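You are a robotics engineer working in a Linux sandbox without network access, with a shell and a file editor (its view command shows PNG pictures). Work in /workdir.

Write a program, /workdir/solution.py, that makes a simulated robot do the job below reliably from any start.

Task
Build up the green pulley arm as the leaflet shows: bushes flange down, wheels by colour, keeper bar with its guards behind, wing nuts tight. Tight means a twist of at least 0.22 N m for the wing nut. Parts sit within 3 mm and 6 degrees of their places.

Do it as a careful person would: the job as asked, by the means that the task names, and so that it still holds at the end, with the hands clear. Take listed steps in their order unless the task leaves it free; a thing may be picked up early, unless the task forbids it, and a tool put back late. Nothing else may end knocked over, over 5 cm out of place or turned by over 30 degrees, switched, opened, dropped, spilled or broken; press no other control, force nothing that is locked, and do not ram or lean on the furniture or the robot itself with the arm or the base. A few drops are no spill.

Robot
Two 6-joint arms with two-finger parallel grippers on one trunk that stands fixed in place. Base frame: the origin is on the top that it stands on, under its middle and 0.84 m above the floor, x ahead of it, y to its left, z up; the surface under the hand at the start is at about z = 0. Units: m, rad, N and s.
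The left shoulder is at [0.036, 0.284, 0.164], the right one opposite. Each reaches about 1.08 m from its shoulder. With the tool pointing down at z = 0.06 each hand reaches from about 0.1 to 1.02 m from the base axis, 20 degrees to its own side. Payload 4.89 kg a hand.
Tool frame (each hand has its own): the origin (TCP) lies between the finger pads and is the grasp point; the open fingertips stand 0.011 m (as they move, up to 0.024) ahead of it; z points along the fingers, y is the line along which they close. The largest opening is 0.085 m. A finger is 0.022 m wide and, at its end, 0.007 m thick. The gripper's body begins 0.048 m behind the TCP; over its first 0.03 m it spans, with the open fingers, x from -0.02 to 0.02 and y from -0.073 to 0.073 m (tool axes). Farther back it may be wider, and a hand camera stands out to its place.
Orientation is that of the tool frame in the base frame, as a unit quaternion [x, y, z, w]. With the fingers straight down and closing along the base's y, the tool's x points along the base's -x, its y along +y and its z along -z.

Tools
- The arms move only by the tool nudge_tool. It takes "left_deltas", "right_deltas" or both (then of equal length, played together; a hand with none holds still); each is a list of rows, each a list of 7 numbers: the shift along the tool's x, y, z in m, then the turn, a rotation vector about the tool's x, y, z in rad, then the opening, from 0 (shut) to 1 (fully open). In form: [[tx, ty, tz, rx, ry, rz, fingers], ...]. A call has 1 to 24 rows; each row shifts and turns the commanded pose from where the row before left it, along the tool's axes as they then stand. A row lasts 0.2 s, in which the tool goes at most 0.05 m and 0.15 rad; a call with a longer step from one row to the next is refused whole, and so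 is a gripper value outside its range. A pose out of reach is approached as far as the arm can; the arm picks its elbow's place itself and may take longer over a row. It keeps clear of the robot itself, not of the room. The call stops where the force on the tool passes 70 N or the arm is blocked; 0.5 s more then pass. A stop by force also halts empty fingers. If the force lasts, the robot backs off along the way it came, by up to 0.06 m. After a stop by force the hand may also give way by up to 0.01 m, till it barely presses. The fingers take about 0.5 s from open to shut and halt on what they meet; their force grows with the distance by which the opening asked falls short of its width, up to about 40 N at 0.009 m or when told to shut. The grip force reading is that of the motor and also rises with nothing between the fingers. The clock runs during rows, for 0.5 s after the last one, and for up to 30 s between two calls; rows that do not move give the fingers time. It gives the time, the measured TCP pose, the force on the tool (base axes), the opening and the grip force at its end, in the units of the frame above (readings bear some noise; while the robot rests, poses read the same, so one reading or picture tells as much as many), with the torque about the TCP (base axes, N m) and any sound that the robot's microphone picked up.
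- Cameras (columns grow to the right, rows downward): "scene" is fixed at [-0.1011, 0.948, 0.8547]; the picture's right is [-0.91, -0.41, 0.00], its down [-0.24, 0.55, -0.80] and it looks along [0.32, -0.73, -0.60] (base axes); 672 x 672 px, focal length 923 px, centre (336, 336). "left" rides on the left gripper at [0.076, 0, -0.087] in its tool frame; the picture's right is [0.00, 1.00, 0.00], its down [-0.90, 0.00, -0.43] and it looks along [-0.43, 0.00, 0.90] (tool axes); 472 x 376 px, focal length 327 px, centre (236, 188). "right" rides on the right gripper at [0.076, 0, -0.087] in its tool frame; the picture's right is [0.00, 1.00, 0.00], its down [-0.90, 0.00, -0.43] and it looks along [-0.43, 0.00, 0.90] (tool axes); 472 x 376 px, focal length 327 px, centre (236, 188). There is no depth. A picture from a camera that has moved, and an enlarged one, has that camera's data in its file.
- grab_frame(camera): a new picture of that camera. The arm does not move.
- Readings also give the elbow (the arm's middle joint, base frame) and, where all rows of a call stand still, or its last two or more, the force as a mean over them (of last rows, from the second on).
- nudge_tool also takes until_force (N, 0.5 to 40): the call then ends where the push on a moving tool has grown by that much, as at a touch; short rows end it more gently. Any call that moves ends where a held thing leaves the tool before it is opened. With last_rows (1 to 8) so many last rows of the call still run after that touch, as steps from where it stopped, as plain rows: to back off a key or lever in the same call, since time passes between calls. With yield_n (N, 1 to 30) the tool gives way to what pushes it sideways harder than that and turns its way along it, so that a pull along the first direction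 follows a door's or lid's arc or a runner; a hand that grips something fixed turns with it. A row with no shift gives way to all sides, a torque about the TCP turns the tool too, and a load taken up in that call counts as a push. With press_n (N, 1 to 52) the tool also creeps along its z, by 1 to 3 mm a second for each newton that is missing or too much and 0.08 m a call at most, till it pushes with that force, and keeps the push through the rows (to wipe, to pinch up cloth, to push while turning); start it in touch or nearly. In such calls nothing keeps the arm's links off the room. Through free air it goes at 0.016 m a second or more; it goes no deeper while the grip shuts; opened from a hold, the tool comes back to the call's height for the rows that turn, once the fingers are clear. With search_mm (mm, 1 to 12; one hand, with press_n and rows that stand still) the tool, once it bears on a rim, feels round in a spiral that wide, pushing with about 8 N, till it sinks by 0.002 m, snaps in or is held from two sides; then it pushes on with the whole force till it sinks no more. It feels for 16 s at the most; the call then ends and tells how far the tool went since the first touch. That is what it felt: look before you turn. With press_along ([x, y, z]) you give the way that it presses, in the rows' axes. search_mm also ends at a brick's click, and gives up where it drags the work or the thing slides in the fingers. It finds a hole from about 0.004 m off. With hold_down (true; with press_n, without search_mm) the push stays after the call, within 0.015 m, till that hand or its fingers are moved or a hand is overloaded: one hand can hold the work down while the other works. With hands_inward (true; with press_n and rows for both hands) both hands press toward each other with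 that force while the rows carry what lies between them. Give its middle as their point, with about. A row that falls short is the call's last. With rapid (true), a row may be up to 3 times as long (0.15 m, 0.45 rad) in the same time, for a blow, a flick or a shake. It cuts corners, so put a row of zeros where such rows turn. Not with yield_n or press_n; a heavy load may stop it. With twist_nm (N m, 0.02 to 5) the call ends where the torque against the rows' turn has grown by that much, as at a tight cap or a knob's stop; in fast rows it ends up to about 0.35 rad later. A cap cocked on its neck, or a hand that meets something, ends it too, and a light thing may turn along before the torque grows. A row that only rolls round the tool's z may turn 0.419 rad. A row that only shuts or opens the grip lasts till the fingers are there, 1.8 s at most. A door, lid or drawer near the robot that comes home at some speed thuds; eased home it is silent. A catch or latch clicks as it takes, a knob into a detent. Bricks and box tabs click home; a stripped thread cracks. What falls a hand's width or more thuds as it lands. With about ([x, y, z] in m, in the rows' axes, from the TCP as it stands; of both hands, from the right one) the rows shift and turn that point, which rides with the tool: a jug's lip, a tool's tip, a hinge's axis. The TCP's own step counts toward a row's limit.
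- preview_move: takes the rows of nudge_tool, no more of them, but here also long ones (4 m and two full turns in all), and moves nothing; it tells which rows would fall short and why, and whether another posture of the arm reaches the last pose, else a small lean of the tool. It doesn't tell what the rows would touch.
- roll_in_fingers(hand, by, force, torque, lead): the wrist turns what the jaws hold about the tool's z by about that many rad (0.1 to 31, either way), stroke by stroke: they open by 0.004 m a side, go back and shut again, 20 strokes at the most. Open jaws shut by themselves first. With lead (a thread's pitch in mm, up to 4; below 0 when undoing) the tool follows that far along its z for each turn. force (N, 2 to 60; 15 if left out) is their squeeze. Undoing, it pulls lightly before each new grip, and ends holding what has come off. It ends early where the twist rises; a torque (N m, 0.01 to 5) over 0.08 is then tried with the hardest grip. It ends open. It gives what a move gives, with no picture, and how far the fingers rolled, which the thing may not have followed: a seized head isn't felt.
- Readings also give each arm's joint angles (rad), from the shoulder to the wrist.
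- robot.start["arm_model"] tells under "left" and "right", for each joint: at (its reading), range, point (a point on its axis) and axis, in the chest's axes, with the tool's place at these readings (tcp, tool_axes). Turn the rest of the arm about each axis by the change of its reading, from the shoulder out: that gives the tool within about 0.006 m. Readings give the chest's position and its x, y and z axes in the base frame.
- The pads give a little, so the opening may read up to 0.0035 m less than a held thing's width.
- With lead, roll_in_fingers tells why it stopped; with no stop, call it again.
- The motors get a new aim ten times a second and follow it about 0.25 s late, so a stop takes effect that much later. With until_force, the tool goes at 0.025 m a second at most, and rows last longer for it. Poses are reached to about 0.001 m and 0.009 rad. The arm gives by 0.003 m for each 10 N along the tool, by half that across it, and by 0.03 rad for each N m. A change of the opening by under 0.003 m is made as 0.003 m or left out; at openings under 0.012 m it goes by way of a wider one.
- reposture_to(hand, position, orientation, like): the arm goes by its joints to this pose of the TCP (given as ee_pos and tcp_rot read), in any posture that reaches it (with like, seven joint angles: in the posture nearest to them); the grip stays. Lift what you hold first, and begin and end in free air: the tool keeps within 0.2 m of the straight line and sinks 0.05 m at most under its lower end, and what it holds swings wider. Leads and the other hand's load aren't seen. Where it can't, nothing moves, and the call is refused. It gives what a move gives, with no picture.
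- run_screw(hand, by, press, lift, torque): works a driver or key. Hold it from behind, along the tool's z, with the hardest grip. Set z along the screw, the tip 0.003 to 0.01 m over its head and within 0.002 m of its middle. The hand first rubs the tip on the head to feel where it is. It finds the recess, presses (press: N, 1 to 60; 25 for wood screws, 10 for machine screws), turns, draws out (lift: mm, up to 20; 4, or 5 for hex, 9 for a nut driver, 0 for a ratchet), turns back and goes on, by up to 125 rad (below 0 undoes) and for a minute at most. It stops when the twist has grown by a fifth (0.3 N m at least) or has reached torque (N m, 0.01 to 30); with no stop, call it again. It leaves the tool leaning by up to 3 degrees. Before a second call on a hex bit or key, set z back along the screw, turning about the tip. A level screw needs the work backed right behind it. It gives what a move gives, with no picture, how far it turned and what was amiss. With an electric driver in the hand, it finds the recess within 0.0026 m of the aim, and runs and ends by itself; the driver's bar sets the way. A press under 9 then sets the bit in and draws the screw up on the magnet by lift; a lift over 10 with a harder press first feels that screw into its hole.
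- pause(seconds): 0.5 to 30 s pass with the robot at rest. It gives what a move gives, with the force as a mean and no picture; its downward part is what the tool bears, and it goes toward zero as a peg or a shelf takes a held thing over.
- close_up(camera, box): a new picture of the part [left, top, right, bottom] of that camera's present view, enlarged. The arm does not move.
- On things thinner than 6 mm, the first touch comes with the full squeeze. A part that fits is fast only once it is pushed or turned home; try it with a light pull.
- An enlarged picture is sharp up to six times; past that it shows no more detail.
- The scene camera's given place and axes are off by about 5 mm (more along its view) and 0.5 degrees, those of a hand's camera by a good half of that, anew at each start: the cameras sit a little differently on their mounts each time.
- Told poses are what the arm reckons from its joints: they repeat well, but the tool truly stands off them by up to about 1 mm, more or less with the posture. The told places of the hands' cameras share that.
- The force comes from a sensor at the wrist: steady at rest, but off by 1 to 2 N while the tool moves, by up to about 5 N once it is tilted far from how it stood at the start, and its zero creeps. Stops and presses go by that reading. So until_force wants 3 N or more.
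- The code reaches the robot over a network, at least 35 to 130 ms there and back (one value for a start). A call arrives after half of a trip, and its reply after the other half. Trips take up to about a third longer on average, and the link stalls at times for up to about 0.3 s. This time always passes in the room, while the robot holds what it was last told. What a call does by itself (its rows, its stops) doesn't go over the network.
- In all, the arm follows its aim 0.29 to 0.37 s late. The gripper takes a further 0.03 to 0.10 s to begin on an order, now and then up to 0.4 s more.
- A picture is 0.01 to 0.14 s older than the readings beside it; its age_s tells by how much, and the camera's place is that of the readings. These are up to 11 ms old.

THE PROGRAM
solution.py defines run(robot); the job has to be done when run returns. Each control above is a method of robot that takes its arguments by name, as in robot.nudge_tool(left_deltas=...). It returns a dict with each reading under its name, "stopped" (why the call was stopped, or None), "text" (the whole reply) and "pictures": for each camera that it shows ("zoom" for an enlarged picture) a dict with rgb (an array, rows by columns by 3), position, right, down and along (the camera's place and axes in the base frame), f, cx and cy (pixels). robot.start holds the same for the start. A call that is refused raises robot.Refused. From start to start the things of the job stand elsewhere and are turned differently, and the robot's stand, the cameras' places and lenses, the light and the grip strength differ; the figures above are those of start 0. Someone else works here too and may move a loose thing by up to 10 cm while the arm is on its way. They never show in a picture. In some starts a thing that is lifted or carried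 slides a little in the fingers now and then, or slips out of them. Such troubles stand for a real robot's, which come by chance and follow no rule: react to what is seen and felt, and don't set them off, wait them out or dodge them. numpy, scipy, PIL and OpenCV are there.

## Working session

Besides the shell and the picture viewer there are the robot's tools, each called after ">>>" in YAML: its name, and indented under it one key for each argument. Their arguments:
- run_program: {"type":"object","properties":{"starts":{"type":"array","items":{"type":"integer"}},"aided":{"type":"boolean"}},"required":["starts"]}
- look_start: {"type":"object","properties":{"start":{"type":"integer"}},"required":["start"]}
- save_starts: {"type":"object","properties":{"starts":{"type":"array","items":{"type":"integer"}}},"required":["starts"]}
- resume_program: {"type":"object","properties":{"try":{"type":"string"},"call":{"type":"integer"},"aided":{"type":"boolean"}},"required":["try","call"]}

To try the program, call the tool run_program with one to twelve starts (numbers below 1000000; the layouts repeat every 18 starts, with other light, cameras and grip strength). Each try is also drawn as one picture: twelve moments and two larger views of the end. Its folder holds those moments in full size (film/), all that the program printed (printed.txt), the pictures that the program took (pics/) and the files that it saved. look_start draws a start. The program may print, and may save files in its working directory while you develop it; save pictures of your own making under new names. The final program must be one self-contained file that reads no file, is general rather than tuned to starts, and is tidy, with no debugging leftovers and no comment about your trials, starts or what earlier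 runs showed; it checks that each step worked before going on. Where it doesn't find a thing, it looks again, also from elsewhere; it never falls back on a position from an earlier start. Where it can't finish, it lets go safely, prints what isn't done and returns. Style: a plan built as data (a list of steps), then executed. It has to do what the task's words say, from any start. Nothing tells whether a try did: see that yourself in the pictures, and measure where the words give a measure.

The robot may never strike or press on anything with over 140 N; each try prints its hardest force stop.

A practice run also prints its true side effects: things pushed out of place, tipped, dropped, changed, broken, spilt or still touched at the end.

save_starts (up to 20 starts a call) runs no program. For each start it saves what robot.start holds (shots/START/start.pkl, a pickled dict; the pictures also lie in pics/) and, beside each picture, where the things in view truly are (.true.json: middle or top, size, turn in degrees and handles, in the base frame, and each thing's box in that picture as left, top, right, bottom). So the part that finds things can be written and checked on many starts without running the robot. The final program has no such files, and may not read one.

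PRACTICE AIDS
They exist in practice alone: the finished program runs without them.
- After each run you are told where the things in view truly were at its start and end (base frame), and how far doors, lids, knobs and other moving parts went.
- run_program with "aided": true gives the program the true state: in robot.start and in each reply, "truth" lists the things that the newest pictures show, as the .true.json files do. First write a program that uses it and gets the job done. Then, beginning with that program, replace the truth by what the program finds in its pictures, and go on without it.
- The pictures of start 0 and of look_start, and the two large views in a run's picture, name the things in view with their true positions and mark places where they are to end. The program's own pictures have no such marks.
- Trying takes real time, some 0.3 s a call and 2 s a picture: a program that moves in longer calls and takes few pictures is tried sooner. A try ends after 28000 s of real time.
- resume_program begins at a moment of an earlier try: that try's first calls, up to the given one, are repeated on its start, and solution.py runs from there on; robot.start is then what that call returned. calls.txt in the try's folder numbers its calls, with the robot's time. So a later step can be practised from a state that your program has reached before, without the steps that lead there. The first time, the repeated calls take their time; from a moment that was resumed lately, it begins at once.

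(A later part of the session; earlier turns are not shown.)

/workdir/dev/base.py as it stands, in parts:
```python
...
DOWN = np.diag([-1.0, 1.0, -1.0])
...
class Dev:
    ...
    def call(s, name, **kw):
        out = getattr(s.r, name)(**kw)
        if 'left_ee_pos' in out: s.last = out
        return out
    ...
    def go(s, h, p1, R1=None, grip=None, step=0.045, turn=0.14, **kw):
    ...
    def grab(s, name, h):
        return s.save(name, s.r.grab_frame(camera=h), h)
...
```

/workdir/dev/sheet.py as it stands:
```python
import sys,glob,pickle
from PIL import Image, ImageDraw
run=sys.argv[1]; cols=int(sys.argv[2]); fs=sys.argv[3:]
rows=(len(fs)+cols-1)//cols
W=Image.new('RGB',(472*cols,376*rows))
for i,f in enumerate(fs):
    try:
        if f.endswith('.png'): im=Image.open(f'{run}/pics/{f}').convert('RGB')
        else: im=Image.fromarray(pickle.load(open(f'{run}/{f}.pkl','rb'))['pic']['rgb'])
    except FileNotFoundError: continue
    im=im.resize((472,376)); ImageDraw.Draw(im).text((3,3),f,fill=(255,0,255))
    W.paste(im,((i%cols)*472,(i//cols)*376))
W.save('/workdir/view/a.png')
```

View /workdir/view/b.png

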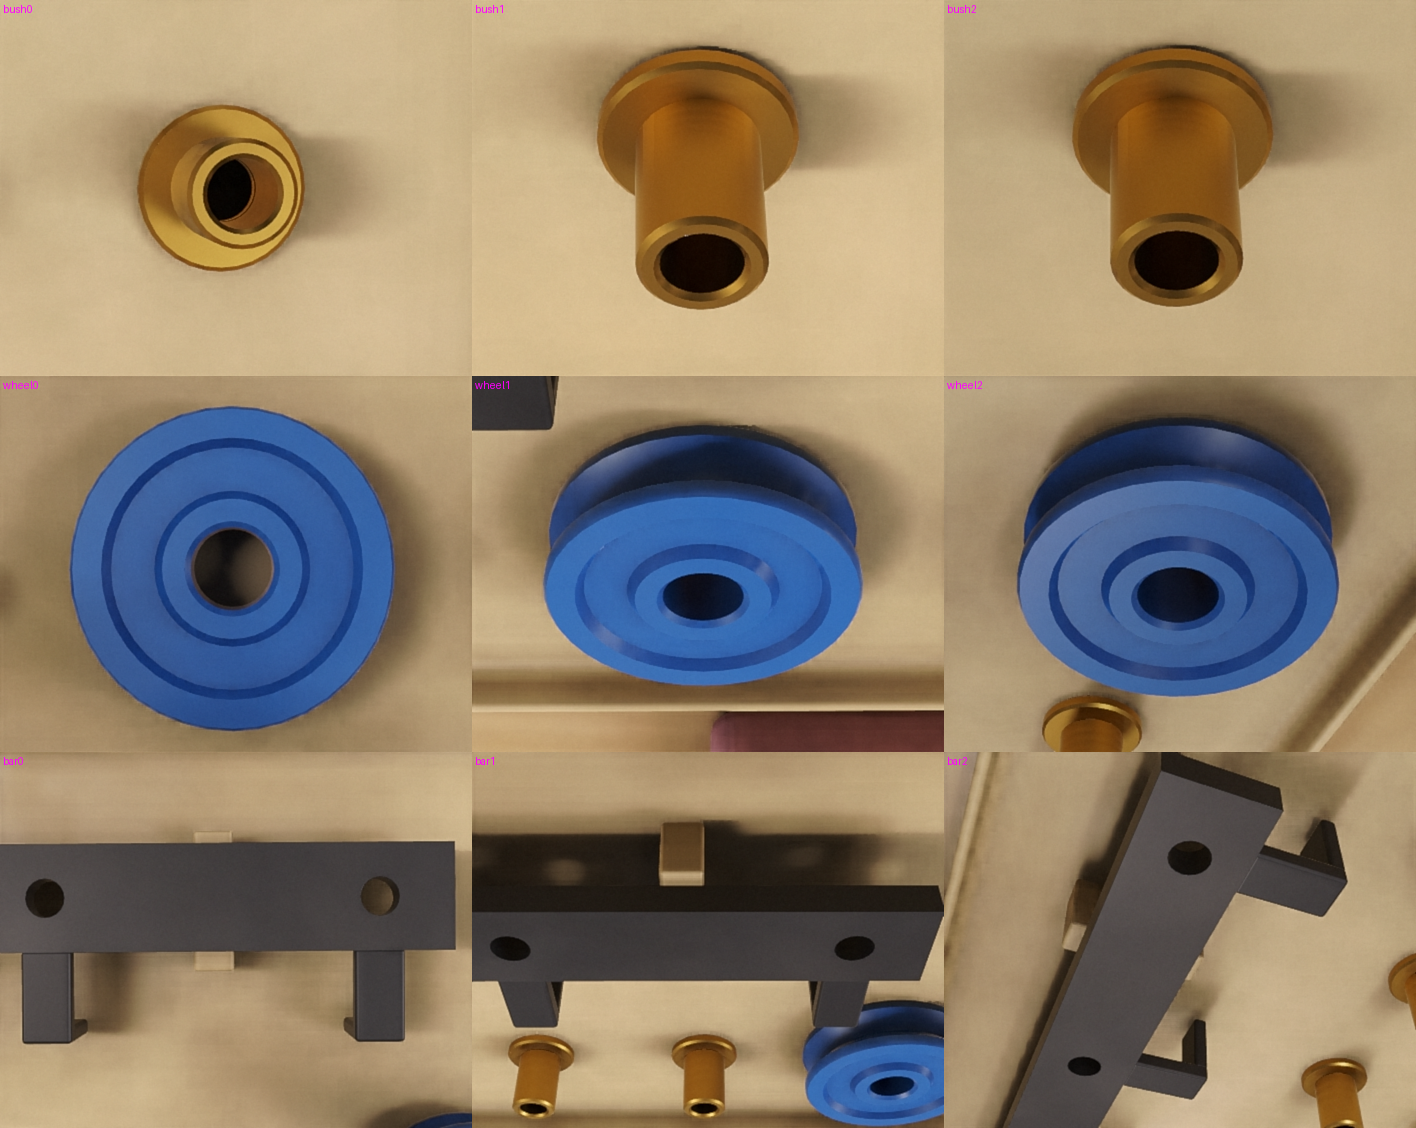

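View /workdir/view/a.png

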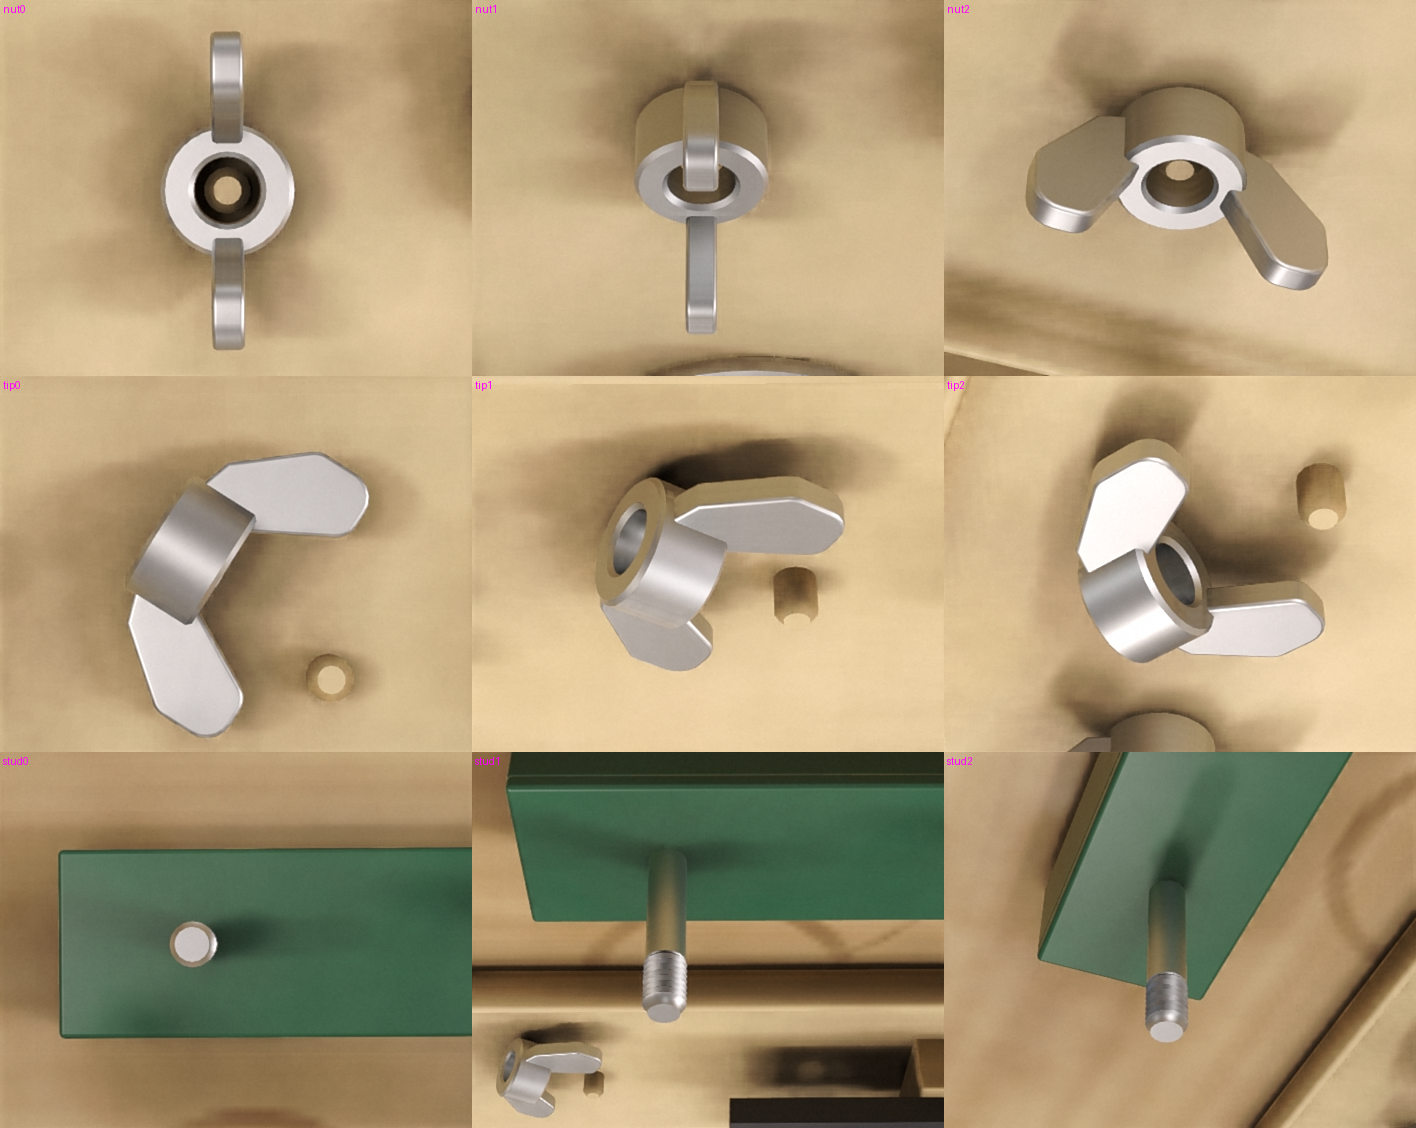

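```bash
cd /workdir && cat > dev/meas.py <<'EOF'
import pickle, numpy as np
def load(run,n): return pickle.load(open(f'/workdir/runs/{run}/{n}.pkl','rb'))['pic']
def ray(p,u,v):
    d=p['along']+(u-p['cx'])/p['f']*p['right']+(v-p['cy'])/p['f']*p['down']; return p['position'],d/np.linalg.norm(d)
def tri(obs):
    A=np.zeros((3,3));b=np.zeros(3)
    for p,u,v in obs:
        o,d=ray(p,u,v); M=np.eye(3)-np.outer(d,d); A+=M;b+=M@o
    X=np.linalg.solve(A,b)
    res=[np.linalg.norm(np.cross(ray(p,u,v)[1],X-p['position']))*1000 for p,u,v in obs]
    return np.round(X*1000,2),np.round(res,2)
def onz(p,u,v,z):
    o,d=ray(p,u,v); return (o+d*(z-o[2])/d[2])
EOF
python3 - <<'EOF'
import sys; sys.path.insert(0,'/workdir/dev')
from meas import *
R='003_start1'
L=lambda n: load(R,n)
s0,s1,s2=L('stud0'),L('stud1'),L('stud2')
print('stud top',tri([(s0,192,944-752),(s1,664-472,1012-752),(s2,1166-944,1031-752)]))
print('arm corner far',tri([(s0,61,1036-752),(s1,534-472,920-752),(s2,1201-944,999-752)]))
print('arm corner near',tri([(s0,61,851-752),(s1,508-472,790-752),(s2,1039-944,958-752)]))
b0,b1,b2=L('bush0'),L('bush1'),L('bush2')
print('bush top',tri([(b0,243,193),(b1,702-472,264),(b2,1176-944,261)]))
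w0,w1,w2=L('wheel0'),L('wheel1'),L('wheel2')
print('wheel top',tri([(w0,232,568-376),(w1,703-472,598-376),(w2,1178-944,596-376)]))
n0,n1,n2=L('nut0'),L('nut1'),L('nut2')
print('nut hub top',tri([(n0,228,190),(n1,702-472,184),(n2,1180-944,183)]))
t0,t1,t2=L('tip0'),L('tip1'),L('tip2')
print('peg top',tri([(t0,331,680-376),(t1,796-472,622-376),(t2,1323-944,518-376)]))
k0,k1,k2=L('bar0'),L('bar1'),L('bar2')
print('bar hole',tri([(k0,380,896-752),(k1,854-472,948-752),(k2,1189-944,858-752)]))
print('bar hole2',tri([(k0,44,898-752),(k1,510-472,948-752),(k2,1084-944,1066-752)]))
def size(p,a,b,z): return round(np.linalg.norm(onz(p,*a,z)-onz(p,*b,z))*1000,2)
print('stud flat',size(s0,(175,192),(209,192),.064),'stud d',size(s0,(169,192),(216,192),.062))
print('bush out',size(b0,(187,193),(299,193),.026),'flat out',size(b0,(192,193),(294,193),.026),'flat in',size(b0,(203,193),(283,193),.026),'fl',size(b0,(139,188),(304,188),.007))
print('wheel out',size(w0,(70,192),(394,192),.02),'bore',size(w0,(193,192),(273,192),.019),'cham',size(w0,(185,192),(280,192),.02))
print('hole',size(k0,(25,146),(64,146),.029),'w',size(k0,(300,90),(300,198),.029),'guard',size(k0,(380,198),(380,289),.029),size(k0,(354,250),(405,250),.029),'end',size(k0,(380,144),(455,144),.029))
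print('nut hub',size(n0,(162,190),(294,190),.014),'flat in',size(n0,(190,190),(266,190),.014),'wing t',size(n0,(211,80),(243,80),.024),'span',size(n0,(228,32),(228,350),.022))
# side profile
pts=[(208,484),(228,464),(318,452),(362,479),(368,497),(362,513),(335,536),(252,531),(255,517),(200,479),(128,581),(190,623),(135,597),(129,624),(160,710),(205,737),(232,725),(243,698),(203,624)]
P=np.array([onz(t0,u,v-376,.0135) for u,v in pts])[:,:2]*1000
a=P[9]-P[10]; a/=np.linalg.norm(a); n=np.array([-a[1],a[0]]); c=(P[9]+P[10])/2
if (P[8]-c)@n<0:n=-n
print(np.round(np.c_[(P-c)@a,(P-c)@n],1))
EOF
```

```text
stud top (array([232.13, -98.07,  60.91]), array([0.15, 0.12, 0.19]))
arm corner far (array([ 251.97, -128.02,   22.53]), array([0.11, 0.39, 0.31]))
arm corner near (array([ 212.5 , -127.69,   23.22]), array([0.04, 0.52, 0.5 ]))
bush top (array([347.86, 288.94,  25.76]), array([0.22, 0.1 , 0.14]))
wheel top (array([430.18, 199.88,  18.96]), array([0.12, 0.36, 0.44]))
nut hub top (array([ 348.12, -182.06,   13.06]), array([0.13, 0.37, 0.4 ]))
peg top (array([ 348.32, -124.09,   10.64]), array([0.21, 0.41, 0.47]))
bar hole (array([344.96, 174.24,  28.49]), array([0.17, 0.34, 0.41]))
bar hole2 (array([345.13,  93.31,  28.7 ]), array([0.2 , 0.37, 0.53]))
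stud flat 5.9 stud d 8.25
bush out 13.77 flat out 12.55 flat in 9.84 fl 21.89
wheel out 56.07 bore 13.92 cham 16.44
hole 9.4 w 25.99 guard 21.93 12.28 end 18.04
nut hub 16.93 flat in 9.75 wing t 3.9 span 39.16
[[  8.    1.2]
 [ 11.6   1.8]
 [ 19.5  10.3]
 [ 19.9  16.9]
 [ 18.5  18.9]
 [ 16.4  19.4]
 [ 12.   18.3]
 [  6.4   9.3]
 [  8.1   8.5]
 [  8.   -0. ]
 [ -8.   -0. ]
 [ -7.8   9.6]
 [ -9.1   1.9]
 [-12.4   3.3]
 [-19.1  12.8]
 [-18.6  19.5]
 [-15.3  21.5]
 [-11.7  20.6]
 [ -6.9  11. ]]
```

```bash
cd /workdir && cat > dev/e3.py <<'EOF'
def run(robot):
    d = Dev(robot)
    d.go('left', [0.35, 0.20, 0.20], DOWN)
    def show(tag, o):
        print(tag, o['time_s'], o['left_ee_pos'], o['left_tcp_rot'], o['left_contact_force'], o['left_torque'], o['left_width'], o['left_grip_force'], o['left_joint angles'])
    for i in range(3):
        show('zero', d.call('nudge_tool', left_deltas=[[0, 0, 0, 0, 0, 0, 1]]))
    show('pause', d.call('pause', seconds=1))
    for i in range(4):
        d.go('left', [0.35, 0.20, 0.20], DOWN)
    for i in range(6):
        show('x+.2', d.call('nudge_tool', left_deltas=[[-0.0002, 0, 0, 0, 0, 0, 1]]))
    for i in range(6):
        show('x-.2', d.call('nudge_tool', left_deltas=[[0.0002, 0, 0, 0, 0, 0, 1]]))
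    for i in range(4):
        show('down', d.call('nudge_tool', left_deltas=[[0, 0, 0.02, 0, 0, 0, 1]] * 2))
        show('up', d.call('nudge_tool', left_deltas=[[0, 0, -0.02, 0, 0, 0, 1]] * 2))
    for i in range(2):
        show('roll', d.call('nudge_tool', left_deltas=[[0, 0, 0, 0, 0, 0.3927, 1]] * 4))
        show('back', d.call('nudge_tool', left_deltas=[[0, 0, 0, 0, 0, -0.3927, 1]] * 4))
    # finger tip length against opening, on the bare table
    d.go('left', [0.15, 0.10, 0.15], DOWN)
    for g in (1.0, 0.75, 0.66, 0.46, 0.3, 0.2, 0.15, 0.0):
        d.go('left', [0.15, 0.10, 0.035], DOWN, grip=g)
        show('grip', d.call('nudge_tool', left_deltas=[[0, 0, 0, 0, 0, 0, g]] * 2))
        o = d.call('nudge_tool', left_deltas=[[0, 0, 0.0015, 0, 0, 0, g]] * 20, until_force=4)
        show(f'touch {g} ' + str(o['stopped']), o)
        if g in (1.0, 0.2): print(o['text'])
        d.go('left', [0.15, 0.10, 0.035], DOWN)
        d.grab(f'f{int(g*100)}', 'left')
EOF
cat dev/base.py dev/e3.py > solution.py
```

```text
(no output)
```

>>> run_program:
  starts: [1]

```text
start 1: the program ran to its end; ended at 90 s after 74 calls; force stops 0; side effects: none; picture: runs/004_start1/film.png
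truly, at the start (base frame, m): green pulley arm middle [0.232, 0.055, 0.043], turned -90.0 degrees; brass bush middle [0.348, 0.29, 0.015], turned -90.0 degrees; red pulley wheel middle [0.43, -0.091, 0.012], turned -90.0 degrees; brass bush middle [0.348, 0.24, 0.015], turned -90.0 degrees; yellow pulley wheel middle [0.43, 0.283, 0.012], turned -90.0 degrees; brass bush middle [0.433, 0.14, 0.015], turned -90.0 degrees; white pulley wheel middle [0.43, -0.173, 0.012], turned -90.0 degrees; brass bush middle [0.433, 0.085, 0.015], turned -90.0 degrees; blue pulley wheel middle [0.43, 0.201, 0.012], turned -90.0 degrees; black keeper bar middle [0.356, 0.055, 0.018], turned -90.0 degrees; wing nut middle [0.433, 0.025, 0.015], turned 180.0 degrees; wing nut middle [0.433, -0.033, 0.015], turned 180.0 degrees; wing nut middle [0.334, -0.136, 0.013], turned 148.0 degrees; wing nut middle [0.348, -0.181, 0.015], turned 180.0 degrees; lid middle [0.573, -0.306, 0.18], turned 92.0 degrees; spray bottle trigger middle [0.65, 0.233, 0.225], turned to -0.0 degrees (shut 0.0, open 20.0)
truly, at the end (base frame, m): green pulley arm middle [0.232, 0.055, 0.043], turned -90.0 degrees; brass bush middle [0.348, 0.29, 0.015], turned -90.0 degrees; red pulley wheel middle [0.43, -0.091, 0.012], turned -90.0 degrees; brass bush middle [0.348, 0.24, 0.015], turned -90.0 degrees; yellow pulley wheel middle [0.43, 0.283, 0.012], turned -90.0 degrees; brass bush middle [0.433, 0.14, 0.015], turned -90.0 degrees; white pulley wheel middle [0.43, -0.173, 0.012], turned -90.0 degrees; brass bush middle [0.433, 0.085, 0.015], turned -90.0 degrees; blue pulley wheel middle [0.43, 0.201, 0.012], turned -90.0 degrees; black keeper bar middle [0.356, 0.055, 0.018], turned -90.0 degrees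; wing nut middle [0.433, 0.025, 0.015], turned 180.0 degrees; wing nut middle [0.433, -0.033, 0.015], turned 180.0 degrees; wing nut middle [0.334, -0.136, 0.013], turned 148.0 degrees; wing nut middle [0.348, -0.181, 0.015], turned 180.0 degrees; lid middle [0.573, -0.306, 0.18], turned 92.0 degrees; lid middle [0.727, -0.318, 0.17], turned 84.0 degrees
truly, parts that move: spray bottle trigger turns from 0 (shut) to 20 (open) degrees: -0 at the start, -0 to -0 on the way, -0 at the end
 [0.1508, 0.099, 0.0244]
left_tcp_rot: [-0.003, 1.0, 0.001, -0.002]
left_contact_force: [0.6, -0.6, 1.7]
left_torque: [0.06, 0.06, 0.01]
left_width: 0.0171
left_grip_force: 0.0
left_joint angles: [0.88, -0.042, 0.0, 2.576, 2.529, 1.569, 0.887]
left_elbow: [0.0429, 0.4291, 0.5892]
right_ee_pos: [0.5871, -0.2046, 0.2709]
right_tcp_rot: [0.0, 1.0, 0.0, 0.0]
right_contact_force: [0.1, -0.1, 0.2]
right_torque: [0.02, 0.02, 0.0]
right_width: 0.0851
right_grip_force: 0.0
right_joint angles: [0.15, 0.161, 0.0, 1.592, 1.751, 1.571, 0.15]
right_elbow: [0.1259, -0.4031, 0.584]
left joints allow a turn about the tool's z of: [3.84, -2.094]
chest position: [0.0, -0.0001, 0.1642]
chest axes: [[1.0, 0.0, 0.0], [0.0, 1.0, 0.0], [0.0, 0.0, 1.0]]
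stopped in row 9 (left hand): the force on the tool changed by as much as was asked; the commanded pose now lies on the row's line, as far along as the tool got
go left t 77.5 aim [0.15  0.1   0.035] err mm [-0.5  0.1 -0.5] rot [ 0.004 -0.004  0.004] F [0.2, -0.9, 0.6] w 0.0171 stop None
go left t 79.2 aim [0.15  0.1   0.035] err mm [0.4 0.9 0.6] rot [-0.002  0.004 -0.006] F [-0.8, -0.4, 0.8] w 0.0123 stop None
grip 80.3 [0.1504, 0.1009, 0.0357] [-0.003, 1.0, 0.001, -0.002] [-0.9, -0.6, 0.5] [0.07, -0.15, 0.0] 0.0123 0.0 [0.878, -0.086, 0.0, 2.566, 2.477, 1.569, 0.883]
touch 0.15 stopped in row 10 (left hand): the force on the tool changed by as much as was asked; the commanded pose now lies on the row's line, as far along as the tool got 82.9 [0.1506, 0.1006, 0.0245] [-0.003, 1.0, 0.001, -0.002] [0.4, -1.0, 1.4] [0.13, 0.06, 0.01] 0.0123 0.1 [0.878, -0.045, 0.0, 2.58, 2.529, 1.569, 0.883]
go left t 83.9 aim [0.15  0.1   0.035] err mm [-0.3  0.1 -0.3] rot [ 0.004 -0.002  0.006] F [0.6, 0.3, 0.0] w 0.0123 stop None
go left t 85.5 aim [0.15  0.1   0.035] err mm [-0.3  0.3  0.7] rot [-0.004  0.006 -0.004] F [0.5, -0.6, 0.4] w 0.0 stop None
grip 86.7 [0.1497, 0.1003, 0.0357] [-0.002, 1.0, 0.002, -0.003] [0.6, -0.3, 0.5] [0.05, 0.08, 0.0] 0.0 30.0 [0.881, -0.084, 0.0, 2.564, 2.475, 1.569, 0.885]
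touch 0.0 stopped in row 10 (left hand): the force on the tool changed by as much as was asked; the commanded pose now lies on the row's line, as far along as the tool got 89.3 [0.1503, 0.0996, 0.024] [-0.002, 1.0, 0.002, -0.003] [0.4, -0.9, 0.8] [0.13, 0.05, 0.0] 0.0 29.8 [0.881, -0.042, 0.0, 2.576, 2.529, 1.569, 0.885]
go left t 90.2 aim [0.15  0.1   0.035] err mm [-0.7  0.3  0.2] rot [ 0.004 -0.002 -0.004] F [-0.1, -0.2, 0.6] w 0.0 stop None
```

```bash
cd /workdir && cat runs/004_start1/printed.txt | cut -c1-230; python3 dev/sheet.py runs/004_start1 4 f100 f75 f66 f46 f30 f20 f15 f0
```

```text
go left t 1.8 aim [0.35 0.2  0.2 ] err mm [-1.   0.1 -0.2] rot [ 0.    -0.004  0.   ] F [0.7, -0.6, 0.2] w 0.0851 stop None
zero 2.7 [0.3496, 0.2002, 0.1998] [0.0, 1.0, 0.0, 0.0] [0.6, -0.5, 0.0] [0.07, 0.09, -0.01] 0.0851 0.2 [0.272, -0.319, 0.0, 2.217, 1.897, 1.571, 0.272]
zero 3.6 [0.3496, 0.2002, 0.1998] [0.0, 1.0, 0.0, 0.0] [0.6, -0.7, 0.0] [0.11, 0.09, -0.01] 0.0851 0.0 [0.272, -0.319, 0.0, 2.217, 1.897, 1.571, 0.272]
zero 4.6 [0.3496, 0.2002, 0.1998] [0.0, 1.0, 0.0, 0.0] [0.8, -0.8, 0.2] [0.12, 0.11, -0.01] 0.0851 0.0 [0.272, -0.319, 0.0, 2.217, 1.897, 1.571, 0.272]
pause 6.2 [0.3496, 0.2002, 0.1998] [0.0, 1.0, 0.0, 0.0] [0.4, -0.8, 0.0] [0.12, 0.07, -0.01] 0.0851 0.0 [0.272, -0.319, 0.0, 2.217, 1.897, 1.571, 0.272]
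go left t 7.1 aim [0.35 0.2  0.2 ] err mm [-0.4  0.2 -0.2] rot [0. 0. 0.] F [0.7, -0.7, 0.0] w 0.0851 stop None
go left t 8.0 aim [0.35 0.2  0.2 ] err mm [ 0.6 -0.7 -0.2] rot [0. 0. 0.] F [0.0, -0.5, 0.4] w 0.0851 stop None
go left t 9.0 aim [0.35 0.2  0.2 ] err mm [-0.1  0.1  1.1] rot [0. 0. 0.] F [0.2, -0.8, 0.6] w 0.0851 stop None
go left t 9.9 aim [0.35 0.2  0.2 ] err mm [-0.2  0.2 -0.3] rot [0. 0. 0.] F [-0.6, -0.8, 0.2] w 0.0851 stop None
x+.2 10.8 [0.3498, 0.2003, 0.1997] [0.0, 1.0, 0.0, 0.0] [-0.2, -0.8, 0.4] [0.1, -0.03, 0.0] 0.0851 0.0 [0.272, -0.319, 0.0, 2.217, 1.897, 1.571, 0.272]
x+.2 11.8 [0.3498, 0.2003, 0.1997] [0.0, 1.0, 0.0, 0.0] [-0.5, -0.7, 0.5] [0.1, -0.07, 0.0] 0.0851 0.1 [0.272, -0.319, 0.0, 2.217, 1.897, 1.571, 0.272]
x+.2 12.7 [0.3505, 0.2008, 0.1998] [0.0, 1.0, 0.0, 0.0] [-0.3, -0.5, -0.1] [0.06, -0.05, 0.0] 0.0851 0.1 [0.269, -0.319, 0.0, 2.217, 1.899, 1.571, 0.269]
x+.2 13.6 [0.3505, 0.2008, 0.1998] [0.0, 1.0, 0.0, 0.0] [-0.6, -0.4, 0.1] [0.05, -0.08, 0.0] 0.0851 0.1 [0.269, -0.319, 0.0, 2.217, 1.899, 1.571, 0.269]
x+.2 14.5 [0.3513, 0.2, 0.2] [0.0, 1.0, 0.0, 0.0] [0.0, -0.1, 0.4] [0.02, -0.01, 0.0] 0.0851 0.1 [0.271, -0.316, 0.0, 2.215, 1.899, 1.571, 0.271]
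x+.2 15.4 [0.3512, 0.2, 0.2] [0.0, 1.0, 0.0, 0.0] [0.1, -0.3, 0.5] [0.04, 0.01, 0.0] 0.0851 0.0 [0.271, -0.316, 0.0, 2.215, 1.899, 1.571, 0.271]
x-.2 16.4 [0.3512, 0.2, 0.2] [0.0, 1.0, 0.0, 0.0] [0.2, -0.5, 0.2] [0.07, 0.02, 0.0] 0.0851 0.0 [0.271, -0.316, 0.0, 2.215, 1.899, 1.571, 0.271]
x-.2 17.3 [0.3512, 0.2, 0.2] [0.0, 1.0, 0.0, 0.0] [-0.1, -0.2, 0.2] [0.02, -0.01, 0.0] 0.0851 0.0 [0.271, -0.316, 0.0, 2.215, 1.899, 1.571, 0.271]
x-.2 18.3 [0.3512, 0.2, 0.2] [0.0, 1.0, 0.0, 0.0] [0.0, -0.3, 0.4] [0.04, -0.01, 0.0] 0.0851 0.1 [0.271, -0.316, 0.0, 2.215, 1.899, 1.571, 0.271]
x-.2 19.2 [0.3501, 0.2007, 0.2] [0.0, 1.0, 0.0, 0.0] [0.4, -0.6, 0.3] [0.08, 0.05, 0.0] 0.0851 0.0 [0.269, -0.319, 0.0, 2.217, 1.899, 1.571, 0.269]
x-.2 20.1 [0.3502, 0.2007, 0.1999] [0.0, 1.0, 0.0, 0.0] [0.2, -0.7, 0.1] [0.1, 0.03, -0.01] 0.0851 0.1 [0.269, -0.319, 0.0, 2.217, 1.899, 1.571, 0.269]
x-.2 21.0 [0.3498, 0.2002, 0.1997] [0.0, 1.0, 0.0, 0.0] [-0.4, 0.0, 0.5] [0.0, -0.06, 0.0] 0.0851 0.1 [0.272, -0.319, 0.0, 2.217, 1.899, 1.571, 0.272]
down 22.2 [0.3499, 0.1999, 0.1597] [0.0, 1.0, 0.0, 0.0] [0.5, 0.2, 0.7] [-0.04, 0.08, 0.03] 0.0851 0.1 [0.272, -0.271, 0.0, 2.295, 2.025, 1.571, 0.272]
up 23.3 [0.3493, 0.2002, 0.1997] [0.0, 1.0, 0.0, 0.001] [0.4, 0.1, 0.1] [-0.03, 0.07, -0.01] 0.0851 0.1 [0.272, -0.321, 0.0, 2.218, 1.899, 1.571, 0.272]
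down 24.4 [0.3496, 0.2, 0.1598] [0.0, 1.0, 0.0, 0.0] [0.1, -0.1, 0.8] [-0.01, 0.0, 0.02] 0.0851 0.0 [0.272, -0.272, 0.0, 2.295, 2.023, 1.571, 0.272]
up 25.6 [0.3496, 0.1999, 0.1994] [0.0, 1.0, 0.0, 0.001] [0.5, -0.2, 0.3] [0.03, 0.08, 0.0] 0.0851 0.1 [0.272, -0.319, 0.0, 2.218, 1.901, 1.571, 0.272]
down 26.7 [0.3501, 0.1998, 0.1591] [0.0, 1.0, 0.0, 0.0] [0.1, -0.2, 0.9] [0.03, 0.02, 0.02] 0.0851 0.0 [0.272, -0.271, 0.0, 2.297, 2.026, 1.571, 0.272]
up 27.8 [0.3498, 0.2001, 0.1994] [0.0, 1.0, 0.0, 0.001] [0.1, -0.5, -0.4] [0.06, 0.01, 0.0] 0.0851 0.1 [0.272, -0.319, 0.0, 2.218, 1.901, 1.571, 0.272]
down 28.9 [0.3501, 0.2, 0.1595] [0.0, 1.0, 0.0, 0.0] [-0.2, -0.9, -0.2] [0.12, -0.02, 0.01] 0.0851 0.0 [0.272, -0.271, 0.0, 2.295, 2.025, 1.571, 0.272]
up 30.1 [0.3496, 0.2002, 0.2] [0.0, 1.0, 0.0, 0.001] [0.1, -0.4, -0.4] [0.06, 0.01, 0.0] 0.0851 0.0 [0.272, -0.321, 0.0, 2.217, 1.899, 1.571, 0.272]
roll 31.6 [0.3496, 0.2001, 0.1997] [0.709, 0.705, -0.001, 0.0] [0.1, -0.1, 0.7] [0.01, 0.03, -0.01] 0.0851 0.0 [0.271, -0.319, 0.0, 2.217, 1.895, 1.569, -1.306]
back 33.1 [0.3496, 0.2001, 0.1995] [-0.002, 1.0, 0.0, 0.001] [0.3, -0.6, -0.3] [0.08, 0.05, 0.0] 0.0851 0.1 [0.272, -0.319, 0.0, 2.218, 1.901, 1.571, 0.276]
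roll 34.8 [0.3496, 0.2003, 0.1995] [0.706, 0.708, -0.001, 0.0] [0.4, -0.3, 0.6] [0.05, 0.06, -0.01] 0.0851 0.1 [0.271, -0.319, 0.0, 2.217, 1.897, 1.569, -1.299]
back 36.4 [0.3496, 0.2003, 0.1993] [0.0, 1.0, -0.001, 0.002] [-0.2, -0.2, 0.6] [0.03, -0.03, 0.0] 0.0851 0.0 [0.272, -0.321, 0.0, 2.22, 1.902, 1.571, 0.272]
go left t 38.3 aim [0.15 0.1  0.15] err mm [-0.4  0.2  0.7] rot [-0.006  0.002  0.002] F [0.0, 0.1, 0.7] w 0.0851 stop None
go left t 39.6 aim [0.15  0.1   0.035] err mm [ 0.5 -0.3 -0.4] rot [ 0.006  0.004 -0.008] F [0.1, -0.2, 0.7] w 0.0851 stop None
grip 40.7 [0.1506, 0.0995, 0.0348] [-0.003, 1.0, -0.004, -0.002] [0.2, -0.2, 1.0] [0.03, 0.04, 0.02] 0.0851 0.2 [0.876, -0.084, 0.0, 2.571, 2.492, 1.564, 0.881]
touch 1.0 stopped in row 18 (left hand): the force on the tool changed by as much as was asked; the commanded pose now lies on the row's line, as far along as the tool got 44.9 [0.1505, 0.0996, 0.0113] [-0.003, 1.0, -0.003, -0.002
time_s: 44.9
left_ee_pos: [0.1505, 0.0996, 0.0113]
left_tcp_rot: [-0.003, 1.0, -0.003, -0.002]
left_contact_force: [-0.1, -0.6, 1.3]
left_torque: [0.07, -0.01, 0.0]
left_width: 0.0851
left_grip_force: 0.0
left_joint angles: [0.876, 0.003, 0.0, 2.597, 2.604, 1.564, 0.883]
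left_elbow: [0.056, 0.4139, 0.589]
right_ee_pos: [0.5871, -0.2046, 0.2709]
right_tcp_rot: [0.0, 1.0, 0.0, 0.0]
right_contact_force: [0.2, 0.1, -0.1]
right_torque: [-0.01, 0.01, 0.01]
right_width: 0.0851
right_grip_force: 0.0
right_joint angles: [0.15, 0.161, 0.0, 1.592, 1.751, 1.571, 0.15]
right_elbow: [0.1259, -0.4031, 0.584]
left joints allow a turn about the tool's z of: [3.84, -2.094]
chest position: [0.0, -0.0001, 0.1642]
chest axes: [[1.0, 0.0, 0.0], [0.0, 1.0, 0.0], [0.0, 0.0, 1.0]]
stopped in row 18 (left hand): the force on the tool changed by as much as was asked; the commanded pose now lies on the row's line, as far along as the tool got
go left t 45.9 aim [0.15  0.1   0.035] err mm [-0.8  0.6  0. ] rot [ 0.002 -0.004  0.002] F [0.3, -1.0, 0.5] w 0.0851 stop None
go left t 47.5 aim [0.15  0.1   0.035] err mm [ 0.5 -1.   0.1] rot [-0.006  0.004  0.002] F [0.8, -0.1, 0.7] w 0.0644 stop None
grip 48.6 [0.1505, 0.099, 0.0351] [0.001, 1.0, 0.003, -0.002] [0.7, -0.1, 0.5] [0.01, 0.09, -0.02] 0.0644 0.0 [0.883, -0.077, 0.0, 2.56, 2.477, 1.571, 0.88]
touch 0.75 stopped in row 14 (left hand): the force on the tool changed by as much as was asked; the commanded pose now lies on the row's line, as far along as the tool got 52.1 [0.1507, 0.0989, 0.0179] [0.001, 1.0, 0.003, -0.002]
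go left t 53.0 aim [0.15  0.1   0.035] err mm [-1.1  0.6  0.1] rot [ 0.002 -0.004  0.002] F [0.0, -0.5, -0.4] w 0.0644 stop None
go left t 54.6 aim [0.15  0.1   0.035] err mm [ 1.1 -0.2  0.1] rot [ 0.    -0.004  0.002] F [-0.2, -0.3, 0.6] w 0.0563 stop None
grip 55.8 [0.1511, 0.0998, 0.0351] [0.001, 1.0, 0.0, 0.002] [0.2, -0.1, 0.7] [0.01, 0.02, 0.0] 0.0563 0.1 [0.881, -0.082, 0.0, 2.567, 2.489, 1.573, 0.878]
touch 0.66 stopped in row 13 (left hand): the force on the tool changed by as much as was asked; the commanded pose now lies on the row's line, as far along as the tool got 58.9 [0.1507, 0.0998, 0.0198] [0.001, 1.0, 0.0, 0.002] [-
go left t 59.8 aim [0.15  0.1   0.035] err mm [0.8 0.5 0.4] rot [ 0.002  0.006 -0.006] F [-0.1, -0.4, -0.1] w 0.0563 stop None
go left t 60.9 aim [0.15  0.1   0.035] err mm [-0.2 -0.6 -0.4] rot [-0.004  0.002  0.004] F [0.3, 0.1, -0.3] w 0.0392 stop None
grip 62.0 [0.1499, 0.0994, 0.0345] [0.002, 1.0, 0.002, -0.001] [0.4, -0.2, -0.4] [0.03, 0.06, -0.01] 0.0392 0.0 [0.885, -0.077, 0.0, 2.564, 2.482, 1.571, 0.881]
touch 0.46 stopped in row 10 (left hand): the force on the tool changed by as much as was asked; the commanded pose now lies on the row's line, as far along as the tool got 64.7 [0.1493, 0.0995, 0.0227] [0.002, 1.0, 0.002, -0.001]
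go left t 65.6 aim [0.15  0.1   0.035] err mm [-0.5  0.7  0. ] rot [ 0.002 -0.004 -0.006] F [-0.3, -0.6, 0.0] w 0.0392 stop None
go left t 67.3 aim [0.15  0.1   0.035] err mm [ 0.2 -0.3  0. ] rot [ 0.002 -0.004  0.004] F [0.1, -0.7, 0.2] w 0.0252 stop None
grip 68.4 [0.1502, 0.0997, 0.035] [0.002, 1.0, -0.001, 0.002] [0.2, -0.9, 0.2] [0.13, 0.02, -0.01] 0.0252 0.1 [0.883, -0.084, 0.0, 2.569, 2.491, 1.573, 0.88]
touch 0.3 stopped in row 10 (left hand): the force on the tool changed by as much as was asked; the commanded pose now lies on the row's line, as far along as the tool got 71.0 [0.151, 0.0992, 0.024] [0.002, 1.0, 0.002, -0.001] [0
go left t 71.9 aim [0.15  0.1   0.035] err mm [-1.1  0.7  0.3] rot [ 0.002 -0.004  0.004] F [0.2, 0.0, 0.3] w 0.0252 stop None
go left t 73.0 aim [0.15  0.1   0.035] err mm [ 0.5 -0.7  0.2] rot [-0.002  0.004 -0.006] F [0.6, -0.2, 0.2] w 0.0171 stop None
grip 74.1 [0.1504, 0.0994, 0.0351] [-0.003, 1.0, 0.001, -0.002] [0.5, 0.0, 0.3] [-0.01, 0.06, -0.01] 0.0171 0.1 [0.88, -0.08, 0.0, 2.562, 2.478, 1.569, 0.887]
touch 0.2 stopped in row 9 (left hand): the force on the tool changed by as much as was asked; the commanded pose now lies on the row's line, as far along as the tool got 76.6 [0.1508, 0.099, 0.0244] [-0.003, 1.0, 0.001, -0.002] [
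time_s: 76.6
left_ee_pos: [0.1508, 0.099, 0.0244]
left_tcp_rot: [-0.003, 1.0, 0.001, -0.002]
left_contact_force: [0.6, -0.6, 1.7]
left_torque: [0.06, 0.06, 0.01]
left_width: 0.0171
left_grip_force: 0.0
left_joint angles: [0.88, -0.042, 0.0, 2.576, 2.529, 1.569, 0.887]
left_elbow: [0.0429, 0.4291, 0.5892]
right_ee_pos: [0.5871, -0.2046, 0.2709]
right_tcp_rot: [0.0, 1.0, 0.0, 0.0]
right_contact_force: [0.1, -0.1, 0.2]
right_torque: [0.02, 0.02, 0.0]
right_width: 0.0851
right_grip_force: 0.0
right_joint angles: [0.15, 0.161, 0.0, 1.592, 1.751, 1.571, 0.15]
right_elbow: [0.1259, -0.4031, 0.584]
left joints allow a turn about the tool's z of: [3.84, -2.094]
chest position: [0.0, -0.0001, 0.1642]
chest axes: [[1.0, 0.0, 0.0], [0.0, 1.0, 0.0], [0.0, 0.0, 1.0]]
stopped in row 9 (left hand): the force on the tool changed by as much as was asked; the commanded pose now lies on the row's line, as far along as the tool got
go left t 77.5 aim [0.15  0.1   0.035] err mm [-0.5  0.1 -0.5] rot [ 0.004 -0.004  0.004] F [0.2, -0.9, 0.6] w 0.0171 stop None
go left t 79.2 aim [0.15  0.1   0.035] err mm [0.4 0.9 0.6] rot [-0.002  0.004 -0.006] F [-0.8, -0.4, 0.8] w 0.0123 stop None
grip 80.3 [0.1504, 0.1009, 0.0357] [-0.003, 1.0, 0.001, -0.002] [-0.9, -0.6, 0.5] [0.07, -0.15, 0.0] 0.0123 0.0 [0.878, -0.086, 0.0, 2.566, 2.477, 1.569, 0.883]
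touch 0.15 stopped in row 10 (left hand): the force on the tool changed by as much as was asked; the commanded pose now lies on the row's line, as far along as the tool got 82.9 [0.1506, 0.1006, 0.0245] [-0.003, 1.0, 0.001, -0.002
go left t 83.9 aim [0.15  0.1   0.035] err mm [-0.3  0.1 -0.3] rot [ 0.004 -0.002  0.006] F [0.6, 0.3, 0.0] w 0.0123 stop None
go left t 85.5 aim [0.15  0.1   0.035] err mm [-0.3  0.3  0.7] rot [-0.004  0.006 -0.004] F [0.5, -0.6, 0.4] w 0.0 stop None
grip 86.7 [0.1497, 0.1003, 0.0357] [-0.002, 1.0, 0.002, -0.003] [0.6, -0.3, 0.5] [0.05, 0.08, 0.0] 0.0 30.0 [0.881, -0.084, 0.0, 2.564, 2.475, 1.569, 0.885]
touch 0.0 stopped in row 10 (left hand): the force on the tool changed by as much as was asked; the commanded pose now lies on the row's line, as far along as the tool got 89.3 [0.1503, 0.0996, 0.024] [-0.002, 1.0, 0.002, -0.003] 
go left t 90.2 aim [0.15  0.1   0.035] err mm [-0.7  0.3  0.2] rot [ 0.004 -0.002 -0.004] F [-0.1, -0.2, 0.6] w 0.0 stop None
```

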